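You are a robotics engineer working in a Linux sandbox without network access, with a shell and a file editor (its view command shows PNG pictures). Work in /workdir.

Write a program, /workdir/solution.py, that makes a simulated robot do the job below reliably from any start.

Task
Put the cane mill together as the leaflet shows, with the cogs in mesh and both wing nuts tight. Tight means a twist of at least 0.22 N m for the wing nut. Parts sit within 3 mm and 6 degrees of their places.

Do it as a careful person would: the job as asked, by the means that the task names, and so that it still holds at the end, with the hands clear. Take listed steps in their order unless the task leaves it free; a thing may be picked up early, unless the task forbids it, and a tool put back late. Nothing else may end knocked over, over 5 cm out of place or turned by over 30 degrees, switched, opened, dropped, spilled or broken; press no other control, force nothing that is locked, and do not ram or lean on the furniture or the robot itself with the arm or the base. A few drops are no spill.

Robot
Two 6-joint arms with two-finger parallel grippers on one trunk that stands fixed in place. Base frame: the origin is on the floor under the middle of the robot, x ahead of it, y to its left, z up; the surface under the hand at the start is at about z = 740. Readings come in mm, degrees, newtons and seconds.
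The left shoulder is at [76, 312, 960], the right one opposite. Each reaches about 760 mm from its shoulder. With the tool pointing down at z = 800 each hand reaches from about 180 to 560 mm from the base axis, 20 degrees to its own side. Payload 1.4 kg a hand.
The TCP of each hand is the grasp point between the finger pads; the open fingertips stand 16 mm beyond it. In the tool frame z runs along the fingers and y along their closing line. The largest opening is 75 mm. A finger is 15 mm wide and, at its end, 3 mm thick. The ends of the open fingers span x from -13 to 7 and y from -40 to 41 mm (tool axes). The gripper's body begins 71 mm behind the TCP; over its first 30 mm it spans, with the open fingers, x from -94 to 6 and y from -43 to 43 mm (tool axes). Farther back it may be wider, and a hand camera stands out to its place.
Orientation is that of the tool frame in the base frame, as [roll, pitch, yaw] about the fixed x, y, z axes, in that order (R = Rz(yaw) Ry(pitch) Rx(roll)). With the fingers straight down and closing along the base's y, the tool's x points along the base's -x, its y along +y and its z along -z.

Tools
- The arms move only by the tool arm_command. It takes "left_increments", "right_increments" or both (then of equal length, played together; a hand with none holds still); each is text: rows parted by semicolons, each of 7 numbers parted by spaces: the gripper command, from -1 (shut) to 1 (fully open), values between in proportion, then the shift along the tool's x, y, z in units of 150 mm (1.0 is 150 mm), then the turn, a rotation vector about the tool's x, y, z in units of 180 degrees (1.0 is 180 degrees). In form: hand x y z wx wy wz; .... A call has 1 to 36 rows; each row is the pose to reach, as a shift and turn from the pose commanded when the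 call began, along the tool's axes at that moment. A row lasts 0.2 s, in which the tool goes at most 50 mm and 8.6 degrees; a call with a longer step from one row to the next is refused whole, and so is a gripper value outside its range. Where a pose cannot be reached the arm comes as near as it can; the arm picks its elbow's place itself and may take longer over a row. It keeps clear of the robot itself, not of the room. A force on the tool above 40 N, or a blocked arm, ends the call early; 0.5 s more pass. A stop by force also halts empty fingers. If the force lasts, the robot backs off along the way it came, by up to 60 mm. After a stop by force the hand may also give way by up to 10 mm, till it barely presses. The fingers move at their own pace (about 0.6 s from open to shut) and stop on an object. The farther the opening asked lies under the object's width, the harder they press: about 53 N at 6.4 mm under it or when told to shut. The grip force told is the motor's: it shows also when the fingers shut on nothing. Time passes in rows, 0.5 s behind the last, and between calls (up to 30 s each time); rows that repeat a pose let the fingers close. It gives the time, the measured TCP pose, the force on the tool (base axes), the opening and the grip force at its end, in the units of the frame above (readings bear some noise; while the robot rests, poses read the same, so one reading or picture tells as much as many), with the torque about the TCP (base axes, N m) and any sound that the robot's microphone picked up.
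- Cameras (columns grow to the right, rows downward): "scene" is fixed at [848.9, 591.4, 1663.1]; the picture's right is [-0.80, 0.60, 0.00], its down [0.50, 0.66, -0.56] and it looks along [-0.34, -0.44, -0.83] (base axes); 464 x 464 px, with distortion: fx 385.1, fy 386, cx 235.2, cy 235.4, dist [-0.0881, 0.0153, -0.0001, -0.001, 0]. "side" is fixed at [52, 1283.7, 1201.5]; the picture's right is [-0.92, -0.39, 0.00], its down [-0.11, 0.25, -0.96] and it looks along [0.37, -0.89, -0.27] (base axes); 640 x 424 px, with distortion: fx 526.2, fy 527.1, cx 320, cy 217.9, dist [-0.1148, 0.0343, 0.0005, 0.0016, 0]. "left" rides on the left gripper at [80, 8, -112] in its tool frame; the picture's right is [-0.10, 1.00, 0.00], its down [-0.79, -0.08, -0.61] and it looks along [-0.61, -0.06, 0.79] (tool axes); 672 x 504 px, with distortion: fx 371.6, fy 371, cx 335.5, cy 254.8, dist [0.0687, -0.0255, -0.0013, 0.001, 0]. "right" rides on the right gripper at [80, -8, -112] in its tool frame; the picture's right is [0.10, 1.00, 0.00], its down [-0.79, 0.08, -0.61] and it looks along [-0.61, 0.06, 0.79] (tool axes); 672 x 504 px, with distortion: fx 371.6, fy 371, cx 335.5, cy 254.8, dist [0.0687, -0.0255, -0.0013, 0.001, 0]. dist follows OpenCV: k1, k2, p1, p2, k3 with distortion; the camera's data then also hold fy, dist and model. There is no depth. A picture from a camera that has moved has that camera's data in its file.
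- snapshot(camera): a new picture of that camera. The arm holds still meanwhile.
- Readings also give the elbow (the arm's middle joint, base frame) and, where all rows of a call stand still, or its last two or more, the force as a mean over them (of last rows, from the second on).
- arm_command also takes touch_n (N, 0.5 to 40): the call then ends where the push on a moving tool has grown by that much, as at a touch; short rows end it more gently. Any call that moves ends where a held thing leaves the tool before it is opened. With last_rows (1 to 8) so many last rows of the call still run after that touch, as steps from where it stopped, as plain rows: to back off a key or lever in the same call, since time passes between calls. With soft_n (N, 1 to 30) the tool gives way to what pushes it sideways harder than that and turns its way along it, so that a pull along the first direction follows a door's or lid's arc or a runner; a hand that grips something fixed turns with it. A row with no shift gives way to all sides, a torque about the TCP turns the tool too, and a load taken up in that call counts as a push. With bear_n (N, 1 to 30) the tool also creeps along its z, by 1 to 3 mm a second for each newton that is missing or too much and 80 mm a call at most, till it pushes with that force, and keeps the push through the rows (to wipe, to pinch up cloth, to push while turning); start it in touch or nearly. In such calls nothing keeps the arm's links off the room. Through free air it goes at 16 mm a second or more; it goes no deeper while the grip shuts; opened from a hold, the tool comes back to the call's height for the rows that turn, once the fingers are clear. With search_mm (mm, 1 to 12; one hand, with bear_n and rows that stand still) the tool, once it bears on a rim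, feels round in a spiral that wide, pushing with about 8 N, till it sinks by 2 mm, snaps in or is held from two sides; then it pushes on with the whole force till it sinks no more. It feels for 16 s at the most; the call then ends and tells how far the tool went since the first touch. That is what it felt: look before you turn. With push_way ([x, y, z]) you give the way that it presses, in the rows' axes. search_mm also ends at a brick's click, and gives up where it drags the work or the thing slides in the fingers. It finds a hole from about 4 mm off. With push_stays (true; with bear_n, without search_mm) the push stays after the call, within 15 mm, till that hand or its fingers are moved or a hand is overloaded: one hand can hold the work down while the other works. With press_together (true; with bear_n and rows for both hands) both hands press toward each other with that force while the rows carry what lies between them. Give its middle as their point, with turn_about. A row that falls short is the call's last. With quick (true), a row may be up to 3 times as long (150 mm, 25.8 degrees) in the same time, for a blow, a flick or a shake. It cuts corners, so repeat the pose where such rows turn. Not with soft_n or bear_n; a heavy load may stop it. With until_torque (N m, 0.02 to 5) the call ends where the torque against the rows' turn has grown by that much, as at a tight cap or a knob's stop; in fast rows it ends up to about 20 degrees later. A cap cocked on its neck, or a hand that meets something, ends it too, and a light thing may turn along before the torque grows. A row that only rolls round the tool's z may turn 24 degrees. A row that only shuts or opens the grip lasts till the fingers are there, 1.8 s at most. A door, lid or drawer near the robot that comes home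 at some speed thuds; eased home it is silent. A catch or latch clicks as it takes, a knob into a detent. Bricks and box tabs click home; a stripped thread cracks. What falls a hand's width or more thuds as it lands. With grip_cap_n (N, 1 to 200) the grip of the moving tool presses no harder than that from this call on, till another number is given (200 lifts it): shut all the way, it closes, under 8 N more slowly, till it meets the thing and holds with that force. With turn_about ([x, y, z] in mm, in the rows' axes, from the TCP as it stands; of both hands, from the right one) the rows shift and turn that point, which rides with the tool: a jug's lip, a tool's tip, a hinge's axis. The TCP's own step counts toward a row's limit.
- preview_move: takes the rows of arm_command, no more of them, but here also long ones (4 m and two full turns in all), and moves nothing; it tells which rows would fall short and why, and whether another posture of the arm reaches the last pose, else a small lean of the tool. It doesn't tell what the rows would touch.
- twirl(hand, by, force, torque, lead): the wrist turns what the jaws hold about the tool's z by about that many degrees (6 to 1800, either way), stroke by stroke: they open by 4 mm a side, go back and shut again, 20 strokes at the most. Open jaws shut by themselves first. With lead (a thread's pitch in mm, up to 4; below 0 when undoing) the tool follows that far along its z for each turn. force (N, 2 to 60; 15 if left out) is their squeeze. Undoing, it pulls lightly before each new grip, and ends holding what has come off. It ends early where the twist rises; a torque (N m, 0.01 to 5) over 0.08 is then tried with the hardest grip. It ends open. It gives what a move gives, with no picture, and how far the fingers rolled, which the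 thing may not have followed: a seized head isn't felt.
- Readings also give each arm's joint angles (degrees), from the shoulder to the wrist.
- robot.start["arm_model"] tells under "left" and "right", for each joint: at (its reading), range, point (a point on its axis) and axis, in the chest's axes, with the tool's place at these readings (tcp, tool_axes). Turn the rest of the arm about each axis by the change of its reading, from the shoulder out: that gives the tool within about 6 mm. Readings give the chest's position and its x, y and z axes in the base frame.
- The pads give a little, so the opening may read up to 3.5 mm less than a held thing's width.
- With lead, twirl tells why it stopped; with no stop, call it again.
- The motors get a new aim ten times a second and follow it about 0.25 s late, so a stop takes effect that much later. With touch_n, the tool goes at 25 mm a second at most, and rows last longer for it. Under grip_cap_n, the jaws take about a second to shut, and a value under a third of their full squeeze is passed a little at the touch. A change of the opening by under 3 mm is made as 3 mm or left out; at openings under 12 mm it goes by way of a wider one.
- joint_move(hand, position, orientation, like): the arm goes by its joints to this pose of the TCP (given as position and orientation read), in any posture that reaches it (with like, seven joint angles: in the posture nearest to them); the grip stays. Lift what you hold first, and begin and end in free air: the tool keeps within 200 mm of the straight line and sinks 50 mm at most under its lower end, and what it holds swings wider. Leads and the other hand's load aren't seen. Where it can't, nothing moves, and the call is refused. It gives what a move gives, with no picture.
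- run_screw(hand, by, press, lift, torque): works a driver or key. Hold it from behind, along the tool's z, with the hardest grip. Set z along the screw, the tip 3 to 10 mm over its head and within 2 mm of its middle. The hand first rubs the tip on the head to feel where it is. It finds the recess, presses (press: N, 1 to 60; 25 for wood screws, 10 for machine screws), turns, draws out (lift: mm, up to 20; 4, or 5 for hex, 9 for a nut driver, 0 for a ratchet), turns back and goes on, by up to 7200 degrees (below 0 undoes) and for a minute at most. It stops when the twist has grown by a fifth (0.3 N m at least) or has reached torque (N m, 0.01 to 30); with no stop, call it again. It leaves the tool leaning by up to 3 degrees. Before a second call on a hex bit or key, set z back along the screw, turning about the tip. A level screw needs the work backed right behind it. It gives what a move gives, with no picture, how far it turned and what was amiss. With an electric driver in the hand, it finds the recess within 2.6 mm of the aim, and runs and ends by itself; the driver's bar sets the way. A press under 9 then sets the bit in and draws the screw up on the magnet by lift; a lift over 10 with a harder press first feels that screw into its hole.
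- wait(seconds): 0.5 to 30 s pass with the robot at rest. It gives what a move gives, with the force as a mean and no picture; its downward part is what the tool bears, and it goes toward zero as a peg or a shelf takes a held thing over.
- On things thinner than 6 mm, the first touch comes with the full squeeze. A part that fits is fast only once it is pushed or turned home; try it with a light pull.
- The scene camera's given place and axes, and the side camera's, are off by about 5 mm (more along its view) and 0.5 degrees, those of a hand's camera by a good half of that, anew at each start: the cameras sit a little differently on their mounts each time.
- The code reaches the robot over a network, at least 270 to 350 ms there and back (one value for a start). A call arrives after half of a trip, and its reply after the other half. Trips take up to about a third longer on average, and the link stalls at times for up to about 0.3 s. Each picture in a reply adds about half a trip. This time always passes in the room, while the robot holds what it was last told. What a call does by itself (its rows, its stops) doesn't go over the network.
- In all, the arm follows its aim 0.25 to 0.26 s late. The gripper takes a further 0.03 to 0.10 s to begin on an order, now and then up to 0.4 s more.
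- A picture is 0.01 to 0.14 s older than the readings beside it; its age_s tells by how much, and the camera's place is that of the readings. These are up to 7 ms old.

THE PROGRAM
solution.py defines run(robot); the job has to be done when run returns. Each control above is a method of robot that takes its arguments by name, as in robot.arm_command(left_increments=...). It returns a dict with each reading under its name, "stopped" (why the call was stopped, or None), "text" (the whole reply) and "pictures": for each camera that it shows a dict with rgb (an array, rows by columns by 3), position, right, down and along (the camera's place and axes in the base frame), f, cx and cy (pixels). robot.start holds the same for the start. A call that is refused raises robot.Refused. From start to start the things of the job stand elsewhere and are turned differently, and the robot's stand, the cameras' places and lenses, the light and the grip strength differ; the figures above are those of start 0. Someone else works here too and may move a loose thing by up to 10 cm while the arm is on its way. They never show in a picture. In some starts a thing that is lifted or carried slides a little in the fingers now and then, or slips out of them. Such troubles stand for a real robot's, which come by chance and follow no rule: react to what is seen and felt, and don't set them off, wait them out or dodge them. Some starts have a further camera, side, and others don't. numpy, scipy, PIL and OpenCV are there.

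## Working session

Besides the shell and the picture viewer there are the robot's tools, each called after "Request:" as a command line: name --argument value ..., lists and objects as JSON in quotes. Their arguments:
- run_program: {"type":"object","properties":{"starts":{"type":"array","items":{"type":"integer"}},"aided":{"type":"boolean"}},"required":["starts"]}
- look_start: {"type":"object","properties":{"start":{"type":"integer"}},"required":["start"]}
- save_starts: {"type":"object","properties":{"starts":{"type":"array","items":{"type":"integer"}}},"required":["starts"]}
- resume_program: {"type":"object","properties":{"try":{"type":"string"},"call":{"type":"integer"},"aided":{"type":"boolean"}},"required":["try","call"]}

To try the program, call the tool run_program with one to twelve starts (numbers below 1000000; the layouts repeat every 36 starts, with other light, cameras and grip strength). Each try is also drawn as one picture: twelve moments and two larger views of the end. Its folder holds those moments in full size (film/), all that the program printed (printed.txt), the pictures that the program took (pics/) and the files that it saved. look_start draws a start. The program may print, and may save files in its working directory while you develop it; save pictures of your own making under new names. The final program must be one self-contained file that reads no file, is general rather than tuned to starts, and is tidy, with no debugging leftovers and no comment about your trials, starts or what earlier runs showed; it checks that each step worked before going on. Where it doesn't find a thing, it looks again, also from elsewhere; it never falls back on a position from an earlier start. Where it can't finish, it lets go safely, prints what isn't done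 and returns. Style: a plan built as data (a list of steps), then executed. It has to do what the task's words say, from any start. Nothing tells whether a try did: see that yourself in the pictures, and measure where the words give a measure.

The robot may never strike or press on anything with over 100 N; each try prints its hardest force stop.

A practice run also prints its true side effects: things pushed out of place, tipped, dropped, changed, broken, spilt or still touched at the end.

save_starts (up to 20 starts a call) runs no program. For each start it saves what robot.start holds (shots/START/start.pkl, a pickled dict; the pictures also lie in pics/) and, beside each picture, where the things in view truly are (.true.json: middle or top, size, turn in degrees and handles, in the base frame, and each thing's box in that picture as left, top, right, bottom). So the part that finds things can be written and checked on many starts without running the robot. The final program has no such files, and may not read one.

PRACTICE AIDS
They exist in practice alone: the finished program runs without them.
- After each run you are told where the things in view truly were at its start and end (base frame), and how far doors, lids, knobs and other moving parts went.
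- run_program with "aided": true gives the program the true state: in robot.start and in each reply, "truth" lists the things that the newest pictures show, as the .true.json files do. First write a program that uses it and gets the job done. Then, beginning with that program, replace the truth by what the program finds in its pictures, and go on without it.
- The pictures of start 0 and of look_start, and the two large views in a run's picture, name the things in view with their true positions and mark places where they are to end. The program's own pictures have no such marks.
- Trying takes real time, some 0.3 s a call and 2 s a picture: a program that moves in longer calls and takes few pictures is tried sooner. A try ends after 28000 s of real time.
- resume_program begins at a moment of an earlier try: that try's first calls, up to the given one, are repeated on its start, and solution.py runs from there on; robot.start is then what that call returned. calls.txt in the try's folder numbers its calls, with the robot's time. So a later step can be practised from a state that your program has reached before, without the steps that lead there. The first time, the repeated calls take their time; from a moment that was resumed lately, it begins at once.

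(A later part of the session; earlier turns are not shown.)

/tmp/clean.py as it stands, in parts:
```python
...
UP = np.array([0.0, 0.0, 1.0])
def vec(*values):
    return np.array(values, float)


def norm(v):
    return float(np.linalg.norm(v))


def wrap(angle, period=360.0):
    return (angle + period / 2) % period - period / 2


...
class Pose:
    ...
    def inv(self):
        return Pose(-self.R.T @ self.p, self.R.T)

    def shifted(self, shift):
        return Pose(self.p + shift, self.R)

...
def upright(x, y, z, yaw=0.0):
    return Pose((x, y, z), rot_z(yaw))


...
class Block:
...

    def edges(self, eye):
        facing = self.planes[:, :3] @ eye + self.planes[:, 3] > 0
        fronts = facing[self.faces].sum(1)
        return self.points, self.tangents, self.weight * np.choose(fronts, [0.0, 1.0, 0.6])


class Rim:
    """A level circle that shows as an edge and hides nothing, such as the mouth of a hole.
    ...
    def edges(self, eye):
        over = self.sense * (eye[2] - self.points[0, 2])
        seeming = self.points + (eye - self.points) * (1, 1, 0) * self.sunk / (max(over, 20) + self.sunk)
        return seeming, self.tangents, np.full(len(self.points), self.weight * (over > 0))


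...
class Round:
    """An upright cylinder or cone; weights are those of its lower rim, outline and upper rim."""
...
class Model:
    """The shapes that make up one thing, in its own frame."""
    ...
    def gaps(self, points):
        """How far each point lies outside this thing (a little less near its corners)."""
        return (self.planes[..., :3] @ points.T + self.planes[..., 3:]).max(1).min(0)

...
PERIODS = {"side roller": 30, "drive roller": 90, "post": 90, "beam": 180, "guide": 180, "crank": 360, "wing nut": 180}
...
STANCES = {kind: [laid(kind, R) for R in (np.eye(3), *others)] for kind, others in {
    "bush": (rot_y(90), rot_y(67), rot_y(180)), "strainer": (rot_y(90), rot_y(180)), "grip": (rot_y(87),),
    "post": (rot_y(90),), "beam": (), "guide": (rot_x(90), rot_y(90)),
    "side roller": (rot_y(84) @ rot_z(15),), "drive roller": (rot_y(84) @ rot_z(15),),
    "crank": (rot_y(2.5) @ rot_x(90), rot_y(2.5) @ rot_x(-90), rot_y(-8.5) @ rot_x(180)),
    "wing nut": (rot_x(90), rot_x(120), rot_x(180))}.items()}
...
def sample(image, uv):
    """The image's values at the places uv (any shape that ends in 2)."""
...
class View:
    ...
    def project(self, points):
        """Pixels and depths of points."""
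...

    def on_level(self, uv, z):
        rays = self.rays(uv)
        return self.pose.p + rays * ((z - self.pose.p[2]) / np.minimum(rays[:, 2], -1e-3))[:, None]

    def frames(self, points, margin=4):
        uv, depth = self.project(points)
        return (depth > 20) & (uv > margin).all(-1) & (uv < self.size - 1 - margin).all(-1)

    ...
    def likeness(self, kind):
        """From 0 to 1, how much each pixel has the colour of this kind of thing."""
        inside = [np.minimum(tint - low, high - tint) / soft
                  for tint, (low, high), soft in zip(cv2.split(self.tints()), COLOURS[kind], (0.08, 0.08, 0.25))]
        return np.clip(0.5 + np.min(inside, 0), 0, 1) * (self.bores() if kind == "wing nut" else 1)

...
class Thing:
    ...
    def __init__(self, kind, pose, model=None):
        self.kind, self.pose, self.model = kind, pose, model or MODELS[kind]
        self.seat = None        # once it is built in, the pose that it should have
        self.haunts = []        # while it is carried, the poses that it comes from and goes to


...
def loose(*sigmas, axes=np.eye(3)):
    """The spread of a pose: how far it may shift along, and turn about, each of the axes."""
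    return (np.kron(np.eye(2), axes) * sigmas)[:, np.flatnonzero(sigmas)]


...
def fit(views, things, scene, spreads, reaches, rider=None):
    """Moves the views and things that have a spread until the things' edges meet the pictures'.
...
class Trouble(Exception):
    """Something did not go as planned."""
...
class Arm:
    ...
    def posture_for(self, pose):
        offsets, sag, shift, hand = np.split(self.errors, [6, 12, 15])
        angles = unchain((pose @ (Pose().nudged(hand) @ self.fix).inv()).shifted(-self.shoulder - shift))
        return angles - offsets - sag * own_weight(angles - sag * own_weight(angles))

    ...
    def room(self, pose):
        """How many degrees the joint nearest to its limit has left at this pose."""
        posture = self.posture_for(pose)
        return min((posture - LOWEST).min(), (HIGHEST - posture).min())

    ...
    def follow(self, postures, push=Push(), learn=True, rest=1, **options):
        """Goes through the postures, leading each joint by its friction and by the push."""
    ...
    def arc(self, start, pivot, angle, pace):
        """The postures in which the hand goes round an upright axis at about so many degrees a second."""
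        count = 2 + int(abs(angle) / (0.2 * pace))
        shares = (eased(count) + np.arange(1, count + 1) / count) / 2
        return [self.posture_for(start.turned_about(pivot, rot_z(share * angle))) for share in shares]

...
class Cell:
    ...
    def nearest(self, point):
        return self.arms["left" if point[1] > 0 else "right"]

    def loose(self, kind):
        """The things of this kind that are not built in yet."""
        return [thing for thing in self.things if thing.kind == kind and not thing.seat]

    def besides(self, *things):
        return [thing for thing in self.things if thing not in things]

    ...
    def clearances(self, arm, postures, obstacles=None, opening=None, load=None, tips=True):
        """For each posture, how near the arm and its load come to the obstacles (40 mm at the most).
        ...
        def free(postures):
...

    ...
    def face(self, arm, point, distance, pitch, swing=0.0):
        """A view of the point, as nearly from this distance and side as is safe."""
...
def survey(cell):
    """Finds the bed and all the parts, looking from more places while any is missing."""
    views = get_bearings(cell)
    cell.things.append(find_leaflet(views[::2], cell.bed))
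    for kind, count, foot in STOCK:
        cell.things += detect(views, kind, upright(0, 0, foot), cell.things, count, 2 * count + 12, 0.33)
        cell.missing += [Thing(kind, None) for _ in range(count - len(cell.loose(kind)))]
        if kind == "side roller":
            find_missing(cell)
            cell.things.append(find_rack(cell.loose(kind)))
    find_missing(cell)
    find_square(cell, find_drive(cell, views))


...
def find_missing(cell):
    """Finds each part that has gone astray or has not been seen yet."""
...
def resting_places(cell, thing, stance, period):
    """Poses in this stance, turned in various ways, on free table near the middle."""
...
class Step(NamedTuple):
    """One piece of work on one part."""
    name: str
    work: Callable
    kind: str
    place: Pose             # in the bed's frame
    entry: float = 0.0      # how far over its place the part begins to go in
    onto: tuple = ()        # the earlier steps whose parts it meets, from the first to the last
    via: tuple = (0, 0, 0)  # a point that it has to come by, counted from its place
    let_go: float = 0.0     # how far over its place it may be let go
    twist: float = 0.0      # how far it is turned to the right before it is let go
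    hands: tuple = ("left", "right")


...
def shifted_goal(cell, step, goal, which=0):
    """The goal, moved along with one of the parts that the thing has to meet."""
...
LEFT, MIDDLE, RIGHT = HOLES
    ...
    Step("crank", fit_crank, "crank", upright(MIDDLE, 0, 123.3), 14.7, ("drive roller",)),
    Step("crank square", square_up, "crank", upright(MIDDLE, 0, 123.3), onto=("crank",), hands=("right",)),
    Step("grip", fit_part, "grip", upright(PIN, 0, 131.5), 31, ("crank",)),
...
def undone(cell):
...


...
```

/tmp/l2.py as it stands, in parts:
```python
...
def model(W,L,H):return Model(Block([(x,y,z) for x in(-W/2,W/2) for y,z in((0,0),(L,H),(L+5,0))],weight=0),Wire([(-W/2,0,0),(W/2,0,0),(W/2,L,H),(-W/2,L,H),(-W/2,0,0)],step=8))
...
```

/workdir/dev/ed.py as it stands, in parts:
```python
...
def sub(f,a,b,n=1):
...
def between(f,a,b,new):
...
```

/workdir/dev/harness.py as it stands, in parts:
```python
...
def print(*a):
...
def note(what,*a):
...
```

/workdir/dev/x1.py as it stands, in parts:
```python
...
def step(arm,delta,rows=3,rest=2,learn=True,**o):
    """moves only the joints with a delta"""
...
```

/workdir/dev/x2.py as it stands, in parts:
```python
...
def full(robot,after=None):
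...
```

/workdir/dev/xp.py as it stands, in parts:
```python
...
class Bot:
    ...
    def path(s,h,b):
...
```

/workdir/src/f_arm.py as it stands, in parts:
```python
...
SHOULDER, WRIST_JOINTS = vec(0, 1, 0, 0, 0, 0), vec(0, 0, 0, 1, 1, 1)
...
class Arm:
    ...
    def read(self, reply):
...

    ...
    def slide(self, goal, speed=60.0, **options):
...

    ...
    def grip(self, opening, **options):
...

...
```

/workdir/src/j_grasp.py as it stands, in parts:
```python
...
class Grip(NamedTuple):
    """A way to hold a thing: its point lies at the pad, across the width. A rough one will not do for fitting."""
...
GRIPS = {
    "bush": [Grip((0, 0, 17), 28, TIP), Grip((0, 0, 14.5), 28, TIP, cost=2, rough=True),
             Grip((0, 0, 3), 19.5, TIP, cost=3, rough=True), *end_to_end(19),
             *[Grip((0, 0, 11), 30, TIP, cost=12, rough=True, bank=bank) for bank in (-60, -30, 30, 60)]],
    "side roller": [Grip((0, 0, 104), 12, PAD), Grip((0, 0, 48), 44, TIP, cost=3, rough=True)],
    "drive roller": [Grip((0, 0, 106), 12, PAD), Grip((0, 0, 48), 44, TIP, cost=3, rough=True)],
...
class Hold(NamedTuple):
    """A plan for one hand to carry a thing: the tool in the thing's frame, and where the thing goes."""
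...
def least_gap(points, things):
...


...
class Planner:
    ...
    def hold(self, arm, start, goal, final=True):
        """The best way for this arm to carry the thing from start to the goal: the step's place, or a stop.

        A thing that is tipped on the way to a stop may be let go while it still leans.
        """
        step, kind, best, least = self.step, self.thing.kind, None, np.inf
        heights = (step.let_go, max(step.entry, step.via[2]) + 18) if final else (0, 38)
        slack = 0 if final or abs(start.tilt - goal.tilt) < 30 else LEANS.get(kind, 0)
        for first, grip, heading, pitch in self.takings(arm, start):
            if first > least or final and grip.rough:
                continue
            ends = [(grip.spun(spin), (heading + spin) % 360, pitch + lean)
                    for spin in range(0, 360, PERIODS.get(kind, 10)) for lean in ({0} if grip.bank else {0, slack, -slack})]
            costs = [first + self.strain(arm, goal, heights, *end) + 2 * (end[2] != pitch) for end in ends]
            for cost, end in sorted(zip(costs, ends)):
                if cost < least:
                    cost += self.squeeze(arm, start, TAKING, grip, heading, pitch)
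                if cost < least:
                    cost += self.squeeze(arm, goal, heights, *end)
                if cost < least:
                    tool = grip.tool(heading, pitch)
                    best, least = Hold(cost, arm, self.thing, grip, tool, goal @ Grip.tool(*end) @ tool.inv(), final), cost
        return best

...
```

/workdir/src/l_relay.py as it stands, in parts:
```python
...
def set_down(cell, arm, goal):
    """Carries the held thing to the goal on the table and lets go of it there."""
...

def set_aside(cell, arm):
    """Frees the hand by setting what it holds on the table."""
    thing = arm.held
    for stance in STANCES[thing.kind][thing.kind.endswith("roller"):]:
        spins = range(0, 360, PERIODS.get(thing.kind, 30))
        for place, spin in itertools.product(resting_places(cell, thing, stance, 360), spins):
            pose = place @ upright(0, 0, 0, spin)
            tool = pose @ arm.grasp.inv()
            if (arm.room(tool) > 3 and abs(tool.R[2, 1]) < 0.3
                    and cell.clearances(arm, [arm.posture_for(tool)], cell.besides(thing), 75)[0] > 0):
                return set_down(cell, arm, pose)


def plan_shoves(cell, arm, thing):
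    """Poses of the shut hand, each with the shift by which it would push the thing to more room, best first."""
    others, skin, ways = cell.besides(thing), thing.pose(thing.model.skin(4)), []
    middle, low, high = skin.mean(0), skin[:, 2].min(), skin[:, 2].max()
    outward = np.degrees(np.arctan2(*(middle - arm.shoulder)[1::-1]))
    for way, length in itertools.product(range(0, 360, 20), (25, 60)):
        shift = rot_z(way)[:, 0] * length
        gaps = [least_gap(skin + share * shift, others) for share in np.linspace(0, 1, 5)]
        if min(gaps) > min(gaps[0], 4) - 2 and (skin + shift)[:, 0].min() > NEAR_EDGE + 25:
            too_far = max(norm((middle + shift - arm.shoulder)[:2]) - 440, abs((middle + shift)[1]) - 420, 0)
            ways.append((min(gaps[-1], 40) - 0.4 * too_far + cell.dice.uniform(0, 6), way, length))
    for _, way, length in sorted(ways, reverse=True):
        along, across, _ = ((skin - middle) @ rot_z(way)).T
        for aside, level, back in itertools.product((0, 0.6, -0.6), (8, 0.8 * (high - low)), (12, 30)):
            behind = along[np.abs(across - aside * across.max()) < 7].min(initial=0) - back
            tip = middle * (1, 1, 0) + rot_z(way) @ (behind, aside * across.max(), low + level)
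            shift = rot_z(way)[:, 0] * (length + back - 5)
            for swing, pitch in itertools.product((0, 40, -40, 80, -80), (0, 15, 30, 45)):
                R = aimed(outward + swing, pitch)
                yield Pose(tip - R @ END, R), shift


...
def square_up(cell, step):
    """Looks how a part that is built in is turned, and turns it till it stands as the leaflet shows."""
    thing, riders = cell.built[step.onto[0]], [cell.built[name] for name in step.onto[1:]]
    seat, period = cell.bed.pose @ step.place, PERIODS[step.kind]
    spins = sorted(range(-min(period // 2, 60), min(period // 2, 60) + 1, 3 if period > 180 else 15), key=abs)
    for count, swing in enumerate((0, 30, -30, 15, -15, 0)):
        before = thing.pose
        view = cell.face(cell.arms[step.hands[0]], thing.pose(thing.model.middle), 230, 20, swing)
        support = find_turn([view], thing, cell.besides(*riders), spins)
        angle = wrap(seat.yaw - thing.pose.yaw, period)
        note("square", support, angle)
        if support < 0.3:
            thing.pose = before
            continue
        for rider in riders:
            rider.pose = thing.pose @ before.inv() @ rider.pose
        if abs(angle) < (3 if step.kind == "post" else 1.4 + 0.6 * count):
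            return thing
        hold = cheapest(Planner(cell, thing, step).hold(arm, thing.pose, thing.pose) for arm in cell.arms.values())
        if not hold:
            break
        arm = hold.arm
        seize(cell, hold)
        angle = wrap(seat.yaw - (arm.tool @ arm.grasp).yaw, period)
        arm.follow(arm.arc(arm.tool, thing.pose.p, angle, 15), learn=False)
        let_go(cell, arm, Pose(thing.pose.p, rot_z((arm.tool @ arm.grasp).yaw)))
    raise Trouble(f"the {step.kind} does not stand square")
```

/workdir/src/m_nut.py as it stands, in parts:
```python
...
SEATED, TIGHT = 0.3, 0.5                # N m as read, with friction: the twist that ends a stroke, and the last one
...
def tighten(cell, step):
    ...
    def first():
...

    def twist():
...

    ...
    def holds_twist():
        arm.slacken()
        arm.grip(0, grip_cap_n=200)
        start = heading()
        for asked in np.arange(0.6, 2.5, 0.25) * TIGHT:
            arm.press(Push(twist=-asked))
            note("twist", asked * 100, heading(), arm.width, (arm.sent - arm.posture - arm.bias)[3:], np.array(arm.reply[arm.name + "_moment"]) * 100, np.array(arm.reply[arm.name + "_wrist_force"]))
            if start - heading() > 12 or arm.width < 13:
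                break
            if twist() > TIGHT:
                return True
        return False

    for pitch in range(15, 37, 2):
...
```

```bash
cd /workdir; for r in runs/032_*; do echo == $r; awk '/wing nut tight/{print $3,$4,$5,$6} / stroke .*torque/{printf "  stroke to %s w%s;",$6,$7} / twist [0-9]/{match($0,/\] \[[^]]*\]/);s=substr($0,RSTART+3,RLENGTH-4);n=split(s,a," ");printf " %s@%s",a[n],$5} / nut [0-9]/{if(p)print "";p=0} / twist [0-9]/{p=1}' $r/notes.txt | cut -c1-200; echo; done
```

```text
== runs/032_start149
right wing nut tight
  stroke to 10.4 w15.7; 27.@11.0 30.@10.6 34.@10.2 38.@9.7 46.@9.0 41.@8.4 41.@7.8 48.@7.2
  stroke to 1.8 w15.8; 36.@2.8 45.@2.4 45.@1.9 49.@1.4 47.@0.9 52.@0.2left wing nut tight

  stroke to -40.8 w15.8; 29.@-40.0 34.@-40.3 45.@-40.7 46.@-41.2 53.@-41.7

== runs/032_start160
right wing nut tight
  stroke to 20.3 w15.5; 21.@20.5 28.@20.0 32.@19.5 30.@18.9 38.@18.2 33.@17.5 36.@17.0 35.@16.3
  stroke to 11.5 w15.9; 24.@12.0 35.@11.7 41.@11.2 37.@10.6 44.@9.9 43.@9.3 43.@8.7 45.@8.0
  stroke to 11.4 w15.5; 31.@11.7 40.@11.3 40.@10.9 44.@10.3 41.@9.9 47.@9.3 46.@8.7 52.@8.0left wing nut tight

  stroke to -41.4 w15.9; 31.@-40.4 35.@-40.7 49.@-41.2 46.@-41.7 53.@-42.3

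== runs/032_start163
right wing nut tight
  stroke to 10.0 w16.0; 29.@10.7 38.@10.3 34.@9.8 45.@9.2 42.@8.6 43.@8.0 47.@7.3 47.@6.7
  stroke to 2.2 w16.7; 35.@2.6 42.@2.2 39.@1.9 47.@1.4 49.@0.9 52.@0.4left wing nut tight

  stroke to -26.6 w15.7; 21.@-26.5 27.@-26.9 32.@-27.3 36.@-27.9 32.@-28.5 39.@-29.1 37.@-29.8 39.@-30.4
  stroke to -38.2 w15.7; 26.@-37.8 33.@-38.0 36.@-38.3 41.@-38.8 45.@-39.3 50.@-39.9 49.@-40.5 45.@-41.1
  stroke to -44.5 w15.8; 28.@-43.9 42.@-44.2 45.@-44.5 46.@-44.9 53.@-45.4

== runs/032_start171
right wing nut tight
  stroke to 96.3 w0.0;  stroke to -36.8 w43.3; 14.@-37.0 11.@-37.1 13.@-37.1 18.@-37.3 13.@-37.4 28.@-37.8 32.@-38.1 34.@-38.3
  stroke to 28.7 w15.6; 24.@28.4 18.@27.7 24.@27.1 29.@26.6 31.@25.8 34.@25.2 28.@24.4 29.@23.8
  stroke to 22.7 w15.6; 27.@22.3 33.@21.8 30.@21.2 31.@20.5 33.@20.0 40.@19.2 29.@18.6 38.@17.8
  stroke to 15.3 w16.0; 28.@15.1 33.@14.6 41.@14.0 41.@13.4 33.@12.8 44.@12.2 40.@11.3 36.@10.8
  stroke to 8.8 w16.3; 39.@8.8 43.@8.3 39.@7.9 43.@7.3 46.@6.6 51.@5.8left wing nut tight

  stroke to -25.4 w15.6; 19.@-25.3 32.@-25.6 27.@-26.0 39.@-26.5 37.@-27.1 38.@-27.6 39.@-28.4 42.@-29.0
  stroke to -42.2 w16.0; 28.@-41.2 43.@-41.5 40.@-41.7 45.@-42.3 47.@-42.7 58.@-43.3
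```

```bash
cd /workdir; cp -r src src_032; python3 - <<'E'
import sys;sys.path.insert(0,'dev')
from ed import *
# set_aside: second pass that lets the fingers reach the table first
between('src/l_relay.py','def set_aside(cell, arm):','def plan_shoves','''def set_aside(cell, arm):
    """Frees the hand by setting what it holds on the table, if need be with the fingers touching it first."""
    thing = arm.held
    spins = range(0, 360, PERIODS.get(thing.kind, 30))
    for rise, stance in itertools.product((0, 12), STANCES[thing.kind][thing.kind.endswith("roller"):]):
        for place, spin in itertools.product(resting_places(cell, thing, stance, 360), spins):
            pose = place @ upright(0, 0, 0, spin)
            tool = pose.shifted(UP * rise) @ arm.grasp.inv()
            if (arm.room(tool) > 3 and abs(tool.R[2, 1]) < 0.3
                    and cell.clearances(arm, [arm.posture_for(tool)], cell.besides(thing), 75)[0] > 0):
                return set_down(cell, arm, pose)
    raise Trouble(f"there is no place to set the {thing.kind} down")


''')
sub('src/y_plan.py','''    try:
        find_missing(cell)
''','''    try:
        if any(arm.held for arm in cell.arms.values()):
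            raise Trouble("a hand is not free")
        find_missing(cell)
''')
sub('src/y_plan.py','''Step("crank square", square_up, "crank", upright(MIDDLE, 0, 123.3), onto=("crank",), hands=("right",)),''',
 '''Step("crank square", square_up, "crank", upright(MIDDLE, 0, 123.3), onto=("crank",), hands=("right",), rock=5),''')
sub('src/k_put.py','''    hands: tuple = ("left", "right")
''','''    rock: float = 0.0       # how far it is turned to and fro, to leave the cogs that it drives in the middle of their play
    hands: tuple = ("left", "right")
''')
sub('src/m_nut.py','''    for count, swing in enumerate((0, 30, -30, 15, -15, 0)):
''','''    rocking = (-step.rock, step.rock) if step.rock else ()
    for count, swing in enumerate((0, 30, -30, 15, -15, 0)):
''')
sub('src/m_nut.py','''        if abs(angle) < (3 if''','''        if not rocking and abs(angle) < (3 if''')
sub('src/m_nut.py','''        angle = wrap(seat.yaw - (arm.tool @ arm.grasp).yaw, period)
        arm.follow(arm.arc(arm.tool, thing.pose.p, angle, 15), learn=False)
''','''        for beyond in (*rocking, 0):
            angle = wrap(seat.yaw + beyond - (arm.tool @ arm.grasp).yaw, period)
            arm.follow(arm.arc(arm.tool, thing.pose.p, angle, 15), learn=False)
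            note("rocked", beyond, wrap((arm.tool @ arm.grasp).yaw - seat.yaw, period))
        rocking = ()
''')
sub('src/m_nut.py','''            if twist() > TIGHT:
                return True
''','''            if twist() > TIGHT:
                print(f"{step.name}: it holds a twist that reads {twist():.2f} N m")
                return True
''')
sub('src/d_vision.py','''    def on_level(self, uv, z):
        rays = self.rays(uv)
        return self.pose.p + rays * ((z - self.pose.p[2]) / np.minimum(rays[:, 2], -1e-3))[:, None]

''','')
sub('src/b_solids.py','''    def edges(self, eye):
        return self.points, self.tangents, np.full(len(self.points), self.weight)
''','''    def edges(self, _eye):
        return self.points, self.tangents, np.full(len(self.points), self.weight)
''')
sub('src/d_vision.py','''        self.haunts = []  ''','''        self.support = 0.0      # how well the pictures showed it when it was found
        self.haunts = []  ''')
E
cd dev; python3 build.py clean x /tmp/clean.py; awk 'length>120{print FILENAME":"FNR": "length}' /tmp/clean.py | wc -l; awk 'length>124' /tmp/clean.py; grep -n "rays(" ../src/*.py
```

```text
undefined set()
never used {'on_level', 'run', 'rock', '__call__', '__matmul__', '_'}
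unused in edges {'eye'}
long lines [(310, 132), (311, 130), (1268, 129), (1270, 131)]
2430 lines
28
    "bush": Model(Round(8.3, 0, 1, top_radius=9.75, weights=(0.5, 0, 0.3), step=2), Round(9.75, 1, 10.5, weights=(0, 1, 0), step=2),
                  Round(14, 10.5, 19, weights=(1, 1, 1), step=2), Rim(6.7, 19, sunk=1.2), Rim(6.55, 0, faces_up=False, sunk=0.5)),
            return all(free(some).all() for some in (postures[count // 2::count], postures[::3], postures[1::3], postures[2::3]))
        shifts = [(0, 0, 30), (0, 0, 70), (0, 0, 130), (-70, 0, 20), (-70, 0, 90), (0, -50 * arm.side, 60), (0, 50 * arm.side, 60)]
                for grip in self.grips for way in itertools.product(grip.headings, [0] if grip.bank else range(-180, 180, 5))]
        return [pose for stance in STANCES[kind][lying:][:1] for pose in resting_places(self.cell, self.thing, stance, period)]
    parts, corners = [part for kind in GRIPS for part in cell.loose(kind) if part is not thing], thing.pose(thing.model.corners)
    Step("right wing nut tight", tighten, "wing nut", upright(RIGHT_ROD, 0, 100), onto=("right wing nut",), hands=("right",)),
../src/d_vision.py:42:    def rays(self, uv):
../src/d_vision.py:50:        rays = self.rays(uv)Traceback (most recent call last):
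  File "<stdin>", line 32, in <module>
  File "/workdir/dev/ed.py", line 3, in sub
    s=open(f).read();assert s.count(a)>=1,(f,a);open(f,'w').write(s.replace(a,b,n))
                            ^^^^^^^^^^^^^
AssertionError: ('src/m_nut.py', '    for count, swing in enumerate((0, 30, -30, 15, -15, 0)):\n')
```

```bash
cd /workdir; python3 - <<'E'
import sys;sys.path.insert(0,'dev')
from ed import *
F='src/l_relay.py'
sub(F,'''    for count, swing in enumerate((0, 30, -30, 15, -15, 0)):
''','''    rocking = (-step.rock, step.rock) if step.rock else ()
    for count, swing in enumerate((0, 30, -30, 15, -15, 0)):
''')
sub(F,'''        if abs(angle) < (3 if''','''        if not rocking and abs(angle) < (3 if''')
sub(F,'''        angle = wrap(seat.yaw - (arm.tool @ arm.grasp).yaw, period)
        arm.follow(arm.arc(arm.tool, thing.pose.p, angle, 15), learn=False)
''','''        for beyond in (*rocking, 0):
            angle = wrap(seat.yaw + beyond - (arm.tool @ arm.grasp).yaw, period)
            arm.follow(arm.arc(arm.tool, thing.pose.p, angle, 15), learn=False)
            note("rocked", beyond, wrap((arm.tool @ arm.grasp).yaw - seat.yaw, period))
        rocking = ()
''')
sub('src/m_nut.py','''            if twist() > TIGHT:
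                return True
''','''            if twist() > TIGHT:
                print(f"{step.name}: it holds a twist that reads {twist():.2f} N m")
                return True
''')
between('src/d_vision.py','    def rays(self, uv):','    def frames(','')
sub('src/b_solids.py','''    def edges(self, eye):
        return self.points, self.tangents, np.full(len(self.points), self.weight)
''','''    def edges(self, _eye):
        return self.points, self.tangents, np.full(len(self.points), self.weight)
''')
sub('src/d_vision.py','''        self.haunts = []  ''','''        self.support = 0.0      # how well the pictures showed it when it was found
        self.haunts = []  ''')
E
cd dev; python3 build.py clean x /tmp/clean.py; awk 'length>120{print FNR": "$0}' /tmp/clean.py
```

```text
undefined set()
never used {'run', '__call__', '_', '__matmul__', '_eye'}
unused in edges {'_eye'}
long lines [(310, 132), (311, 130), (1258, 129), (1260, 131)]
2424 lines
310:     "bush": Model(Round(8.3, 0, 1, top_radius=9.75, weights=(0.5, 0, 0.3), step=2), Round(9.75, 1, 10.5, weights=(0, 1, 0), step=2),
311:                   Round(14, 10.5, 19, weights=(1, 1, 1), step=2), Rim(6.7, 19, sunk=1.2), Rim(6.55, 0, faces_up=False, sunk=0.5)),
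495:         return np.array([cv2.GaussianBlur(cv2.dilate(layer, square), (0, 0), 0.5 * blur) for layer in self.edge_layers()])
955:             moving = WRIST_JOINTS * (np.abs(turns) > vec(0, 0, 0, 0.12 * within, 0.17 * within, 0.4 * (spin_within or 1)))
1056:     grid = np.stack(np.meshgrid(np.arange(240, 860, spacing), np.arange(-660, 660, spacing), [level], indexing="ij"), -1)
1083:     colour = sample(view.likeness(thing.kind), view.project(points)[0]).sum() / (len(points) + 1) if len(points) else 0.0
1258:             return all(free(some).all() for some in (postures[count // 2::count], postures[::3], postures[1::3], postures[2::3]))
1260:         shifts = [(0, 0, 30), (0, 0, 70), (0, 0, 130), (-70, 0, 20), (-70, 0, 90), (0, -50 * arm.side, 60), (0, 50 * arm.side, 60)]
1624:         for spot, spin in itertools.product([middle] + [peak for peak in peaks if norm((peak - middle)[:2]) > 10], spins):
1639:         shown = np.mean([confirmation(view, thing, scene) + 0.6 * overlap(view, thing, scene) - 0.4 * wrong_cog(view, thing)
1656:     views = [cell.face(cell.nearest(middle), middle, 170 + thing.model.radius, pitch, swing + cell.dice.uniform(-15, 15))
1733:     "post": [Grip((0, 0, 56), 30, PAD, SQUARE), Grip((0, 0, 68), 30, PAD, SQUARE, 1), Grip((0, 0, 60), 30, TIP, SQUARE, 3),
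1739:     "strainer": [Grip((0, 0, 18), 44, TIP), Grip((0, 0, 21), 44, TIP, cost=1), Grip((0, 0, 8), 44, TIP, cost=3, rough=True),
1742:               Grip((60, 0, 9), 15.4, TIP, LENGTHWISE, 3), Grip((0, 0, 20), 26, END, CROSSWISE, 4, True), *end_to_end(23)],
1816:             if (self.thing.model.gaps(tool(own[:, :3]) + height * pose.R[2]) - own[:, 3] - 6 * (own[:, 2] < -60)).min() < 1:
1828:                 for grip in self.grips for way in itertools.product(grip.headings, [0] if grip.bank else range(-180, 180, 5))]
1843:                     for spin in range(0, 360, PERIODS.get(kind, 10)) for lean in ({0} if grip.bank else {0, slack, -slack})]
1852:                     best, least = Hold(cost, arm, self.thing, grip, tool, goal @ Grip.tool(*end) @ tool.inv(), final), cost
1858:         return [pose for stance in STANCES[kind][lying:][:1] for pose in resting_places(self.cell, self.thing, stance, period)]
1888:     parts, corners = [part for kind in GRIPS for part in cell.loose(kind) if part is not thing], thing.pose(thing.model.corners)
1969:     rock: float = 0.0       # how far it is turned to and fro, to leave the cogs that it drives in the middle of their play
2056:         fit(views, [thing], cell.things, {thing: loose(1, 1, 2, 2, 2, 3 * (thing.kind in PERIODS))}, (4, 3, 2, 1.5, 1, 1))
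2069:         arm.slide(shifted_goal(cell, step, seat).shifted(UP * (step.entry + 10)) @ arm.grasp.inv(), 30, rest=2, learn=False)
2353:     Step("drive roller", fit_part, "drive roller", upright(MIDDLE, 0, -7.2), 14.7, ("middle lower bush",), via=(-9, 0, 0)),
2354:     Step("left roller", fit_part, "side roller", upright(LEFT, 0, -7.2, 15), 14.7, ("left lower bush",), via=(-7, 0, 0)),
2360:     Step("right wing nut tight", tighten, "wing nut", upright(RIGHT_ROD, 0, 100), onto=("right wing nut",), hands=("right",)),
2362:     Step("left wing nut tight", tighten, "wing nut", upright(LEFT_ROD, 0, 100), onto=("left wing nut",), hands=("left",)),
2423:     print("Not done: " + ", ".join(step.name for step in undone(cell)) if undone(cell) else "The cane mill is together.")
```

```bash
cd /workdir; cp /tmp/clean.py /tmp/clean0.py; python3 - <<'E'
import glob
def wrapat(start,at,indent=None):
    """break the line that begins with start before `at`"""
    for f in glob.glob('src/*.py'):
        L=open(f).read().split('\n')
        for i,l in enumerate(L):
            if l.strip().startswith(start) and len(l)>120:
                k=l.rindex(at);head=l[:k].rstrip()
                if indent is None:
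                    st=[]
                    for j,ch in enumerate(head):
                        if ch in '([{':st.append(j)
                        elif ch in ')]}' and st:st.pop()
                    ind=st[-1]+1 if st else len(l)-len(l.lstrip())
                else:ind=indent
                L[i:i+1]=[head,' '*ind+l[k:]];open(f,'w').write('\n'.join(L));return
    print('not found',start)
wrapat('"bush": Model(Round(8.3','Round(9.75, 1')
wrapat('Round(14, 10.5, 19','Rim(6.7')
wrapat('return np.array([cv2.GaussianBlur(cv2.dilate','for layer')
wrapat('grid = np.stack(np.meshgrid(np.arange(240','[level]')
wrapat('return all(free(some)','for some')
wrapat('shifts = [(0, 0, 30)','(0, -50')
wrapat('views = [cell.face(cell.nearest(middle)','swing + cell')
wrapat('"post": [Grip((0, 0, 56)','Grip((0, 0, 60)')
wrapat('"strainer": [Grip','Grip((0, 0, 8)')
wrapat('Grip((60, 0, 9)','*end_to_end')
wrapat('for grip in self.grips for way','for way')
wrapat('for spin in range(0, 360, PERIODS.get(kind, 10))','for lean')
wrapat('return [pose for stance in STANCES','for pose in')
wrapat('fit(views, [thing], cell.things, {thing: loose(1, 1, 2','(4, 3, 2')
wrapat('Step("drive roller"','via=')
wrapat('Step("left roller"','via=')
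wrapat('Step("right wing nut tight"','onto=')
wrapat('Step("left wing nut tight"','onto=')
wrapat('shown = np.mean([confirmation','- 0.4')
E
python3 - <<'E'
import sys;sys.path.insert(0,'dev')
from ed import *
sub('src/f_arm.py','''            moving = WRIST_JOINTS * (np.abs(turns) > vec(0, 0, 0, 0.12 * within, 0.17 * within, 0.4 * (spin_within or 1)))
''','''            least = vec(0, 0, 0, 0.12 * within, 0.17 * within, 0.4 * (spin_within or 1))
            moving = WRIST_JOINTS * (np.abs(turns) > least)
''')
sub('src/g_find.py','''    colour = sample(view.likeness(thing.kind), view.project(points)[0]).sum() / (len(points) + 1) if len(points) else 0.0
    return support * min(1.0, count / 25) + 0.4 * min(0.0, colour - 0.6)''','''    colour = sample(view.likeness(thing.kind), view.project(points)[0]).sum() if len(points) else 0.0
    return support * min(1.0, count / 25) + 0.4 * min(0.0, colour / (len(points) + 1) - 0.6)''')
sub('src/i_survey.py','''        for spot, spin in itertools.product([middle] + [peak for peak in peaks if norm((peak - middle)[:2]) > 10], spins):
''','''        spots = [middle] + [peak for peak in peaks if norm((peak - middle)[:2]) > 10]
        for spot, spin in itertools.product(spots, spins):
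''')
sub('src/j_grasp.py','''            if (self.thing.model.gaps(tool(own[:, :3]) + height * pose.R[2]) - own[:, 3] - 6 * (own[:, 2] < -60)).min() < 1:
''','''            gaps = self.thing.model.gaps(tool(own[:, :3]) + height * pose.R[2])
            if (gaps - own[:, 3] - 6 * (own[:, 2] < -60)).min() < 1:
''')
sub('src/j_grasp.py','''                    tool = grip.tool(heading, pitch)
                    best, least = Hold(cost, arm, self.thing, grip, tool, goal @ Grip.tool(*end) @ tool.inv(), final), cost
''','''                    tool, least = grip.tool(heading, pitch), cost
                    best = Hold(cost, arm, self.thing, grip, tool, goal @ Grip.tool(*end) @ tool.inv(), final)
''')
sub('src/j_grasp.py','''    parts, corners = [part for kind in GRIPS for part in cell.loose(kind) if part is not thing], thing.pose(thing.model.corners)
    for part in sorted(parts, key=lambda part: least_gap(corners, [part]))[:3]:''','''    parts = [part for kind in GRIPS for part in cell.loose(kind) if part is not thing]
    for part in sorted(parts, key=lambda part: least_gap(thing.pose(thing.model.corners), [part]))[:3]:''')
sub('src/k_put.py','''# how far it is turned to and fro, to leave the cogs that it drives in the middle of their play''','''# how far it is turned to and fro, which leaves the cogs in the middle of their play''')
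sub('src/k_put.py','''        arm.slide(shifted_goal(cell, step, seat).shifted(UP * (step.entry + 10)) @ arm.grasp.inv(), 30, rest=2, learn=False)
''','''        over = shifted_goal(cell, step, seat).shifted(UP * (step.entry + 10))
        arm.slide(over @ arm.grasp.inv(), 30, rest=2, learn=False)
''')
sub('src/y_plan.py','''    print("Not done: " + ", ".join(step.name for step in undone(cell)) if undone(cell) else "The cane mill is together.")''','''    left_over = ", ".join(step.name for step in undone(cell))
    print(f"Not done: {left_over}" if left_over else "The cane mill is together.")''')
E
cd dev; python3 build.py clean x /tmp/clean.py; awk 'length>120{print FNR": "$0}' /tmp/clean.py; diff /tmp/clean0.py /tmp/clean.py | grep '^>' | cut -c1-130; timeout 550 python3 t6.py 20 21 22 2>&1 | tail -30
```

```text
undefined set()
never used {'_eye', '_', 'run', '__call__', '__matmul__'}
unused in edges {'_eye'}
long lines []
2448 lines
>     "bush": Model(Round(8.3, 0, 1, top_radius=9.75, weights=(0.5, 0, 0.3), step=2),
>                   Round(9.75, 1, 10.5, weights=(0, 1, 0), step=2),
>                   Round(14, 10.5, 19, weights=(1, 1, 1), step=2),
>                   Rim(6.7, 19, sunk=1.2), Rim(6.55, 0, faces_up=False, sunk=0.5)),
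>         return np.array([cv2.GaussianBlur(cv2.dilate(layer, square), (0, 0), 0.5 * blur)
>                          for layer in self.edge_layers()])
>             least = vec(0, 0, 0, 0.12 * within, 0.17 * within, 0.4 * (spin_within or 1))
>             moving = WRIST_JOINTS * (np.abs(turns) > least)
>     grid = np.stack(np.meshgrid(np.arange(240, 860, spacing), np.arange(-660, 660, spacing),
>                                 [level], indexing="ij"), -1)
>     colour = sample(view.likeness(thing.kind), view.project(points)[0]).sum() if len(points) else 0.0
>     return support * min(1.0, count / 25) + 0.4 * min(0.0, colour / (len(points) + 1) - 0.6)
>             return all(free(some).all()
>                        for some in (postures[count // 2::count], postures[::3], postures[1::3], postures[2::3]))
>         shifts = [(0, 0, 30), (0, 0, 70), (0, 0, 130), (-70, 0, 20), (-70, 0, 90),
>                   (0, -50 * arm.side, 60), (0, 50 * arm.side, 60)]
>         spots = [middle] + [peak for peak in peaks if norm((peak - middle)[:2]) > 10]
>         for spot, spin in itertools.product(spots, spins):
>         shown = np.mean([confirmation(view, thing, scene) + 0.6 * overlap(view, thing, scene)
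>                          - 0.4 * wrong_cog(view, thing)
>     views = [cell.face(cell.nearest(middle), middle, 170 + thing.model.radius, pitch,
>                        swing + cell.dice.uniform(-15, 15))
>     "post": [Grip((0, 0, 56), 30, PAD, SQUARE), Grip((0, 0, 68), 30, PAD, SQUARE, 1),
>              Grip((0, 0, 60), 30, TIP, SQUARE, 3),
>     "strainer": [Grip((0, 0, 18), 44, TIP), Grip((0, 0, 21), 44, TIP, cost=1),
>                  Grip((0, 0, 8), 44, TIP, cost=3, rough=True),
>               Grip((60, 0, 9), 15.4, TIP, LENGTHWISE, 3), Grip((0, 0, 20), 26, END, CROSSWISE, 4, True),
>               *end_to_end(23)],
>             gaps = self.thing.model.gaps(tool(own[:, :3]) + height * pose.R[2])
>             if (gaps - own[:, 3] - 6 * (own[:, 2] < -60)).min() < 1:
>                 for grip in self.grips
>                 for way in itertools.product(grip.headings, [0] if grip.bank else range(-180, 180, 5))]
>                     for spin in range(0, 360, PERIODS.get(kind, 10))
>                     for lean in ({0} if grip.bank else {0, slack, -slack})]
>                     tool, least = grip.tool(heading, pitch), cost
>                     best = Hold(cost, arm, self.thing, grip, tool, goal @ Grip.tool(*end) @ tool.inv(), final)
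>         return [pose for stance in STANCES[kind][lying:][:1]
>                 for pose in resting_places(self.cell, self.thing, stance, period)]
>     parts = [part for kind in GRIPS for part in cell.loose(kind) if part is not thing]
>     for part in sorted(parts, key=lambda part: least_gap(thing.pose(thing.model.corners), [part]))[:3]:
>     rock: float = 0.0       # how far it is turned to and fro, which leaves the cogs in the middle of their play
>         fit(views, [thing], cell.things, {thing: loose(1, 1, 2, 2, 2, 3 * (thing.kind in PERIODS))},
>             (4, 3, 2, 1.5, 1, 1))
>         over = shifted_goal(cell, step, seat).shifted(UP * (step.entry + 10))
>         arm.slide(over @ arm.grasp.inv(), 30, rest=2, learn=False)
>     Step("drive roller", fit_part, "drive roller", upright(MIDDLE, 0, -7.2), 14.7, ("middle lower bush",),
>          via=(-9, 0, 0)),
>     Step("left roller", fit_part, "side roller", upright(LEFT, 0, -7.2, 15), 14.7, ("left lower bush",),
>          via=(-7, 0, 0)),
>     Step("right wing nut tight", tighten, "wing nut", upright(RIGHT_ROD, 0, 100),
>          onto=("right wing nut",), hands=("right",)),
>     Step("left wing nut tight", tighten, "wing nut", upright(LEFT_ROD, 0, 100),
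>          onto=("left wing nut",), hands=("left",)),
>     left_over = ", ".join(step.name for step in undone(cell))
>     print(f"Not done: {left_over}" if left_over else "The cane mill is together.")
    48 0 pressed [-0.2 -0.4  7.8] [-1.3  1.2  0. ] F [ 0.3 -0.5  1. ]
    49 0 home [ 0.8 -0.7 -2.3] [-0.1  0.  -0.1] F [ 0.3 -0.5  1. ]
    53 0 left [0. 0. 0. 0. 0. 0.] 0.7 0.6 0.6 0.6 0.6 0.6
crank square
    56 0 square 0.7 0.0
    59 0 far 1 [520.   40.  897.3]
    61 0 near 1 [520.   40.  897.3]
    66 0 rocked -5 -5.1
    67 0 rocked 5 5.1
    68 0 rocked 0 -0.1
    73 0 square 0.7 0.1
grip
    73 0 plan True right 5.0 [ 4.3  2.5 -8.7] 0.0 0.0 26.0
    75 0 far 1 [ 428. -364.  740.]
    77 0 near 1 [ 428. -364.  740.]
    83 0 took 25.0 [-0.2  0.8  0.1] [ 0.  -0.1  0.4]
    87 0 staged [ 0.9  0.4 53. ] [ 0.  -0.  -0.1] F [-0.2  0.8  0.1]
    90 0 looked [ 1.   0.5 41. ] [ 0.  -0.  -0.1] F [-0.2  0.8  0.1] [ 0.   0.   0.   0.   0.  -0.1]
    91 0 aimed 0.0 [-0.2  0.4 41.2] [-0.   0.3  0.1] F [-0.2  0.8  0.1]
    92 0 sunk [ 0.  -0.1 28. ] [-1.4 -0.4  0. ] F [-0.2  0.8  0.1]
    93 0 pressed [ 0.1 -0.3 24. ] [-1.8 -0.5  0. ] F [-0.2  0.8  0.1]
    94 0 home [ 1.1  0.3 -2.3] [-0.1 -0.  -0.1] F [-0.2  0.8  0.1]
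    98 0 left [0. 0. 0. 0. 0. 0.] 0.7 0.6 0.6 0.6 0.6 0.6
    101 0 square 0.7 -11.9
    103 0 far 1 [520.   40.  897.3]
    105 0 near 1 [520.   40.  897.3]
    110 0 rocked -5 -5.1
    111 0 rocked 5 5.1
    112 0 rocked 0 -0.1
    116 0 square 0.7 0.1
```

```bash
cd /workdir/dev; python3 build.py clean; wc -l /workdir/solution.py; python3 -c "import ast;ast.parse(open('/workdir/solution.py').read())"; grep -n "open(\|pickle\|truth" /workdir/solution.py | head; ls /workdir/runs | tail -8
```

```text
undefined set()
never used {'__matmul__', '__call__', 'run', '_', '_eye'}
unused in edges {'_eye'}
long lines []
2448 lines
2447 /workdir/solution.py
031_start126
031_start127
031_start134
031_start135
032_start149
032_start160
032_start163
032_start171
```

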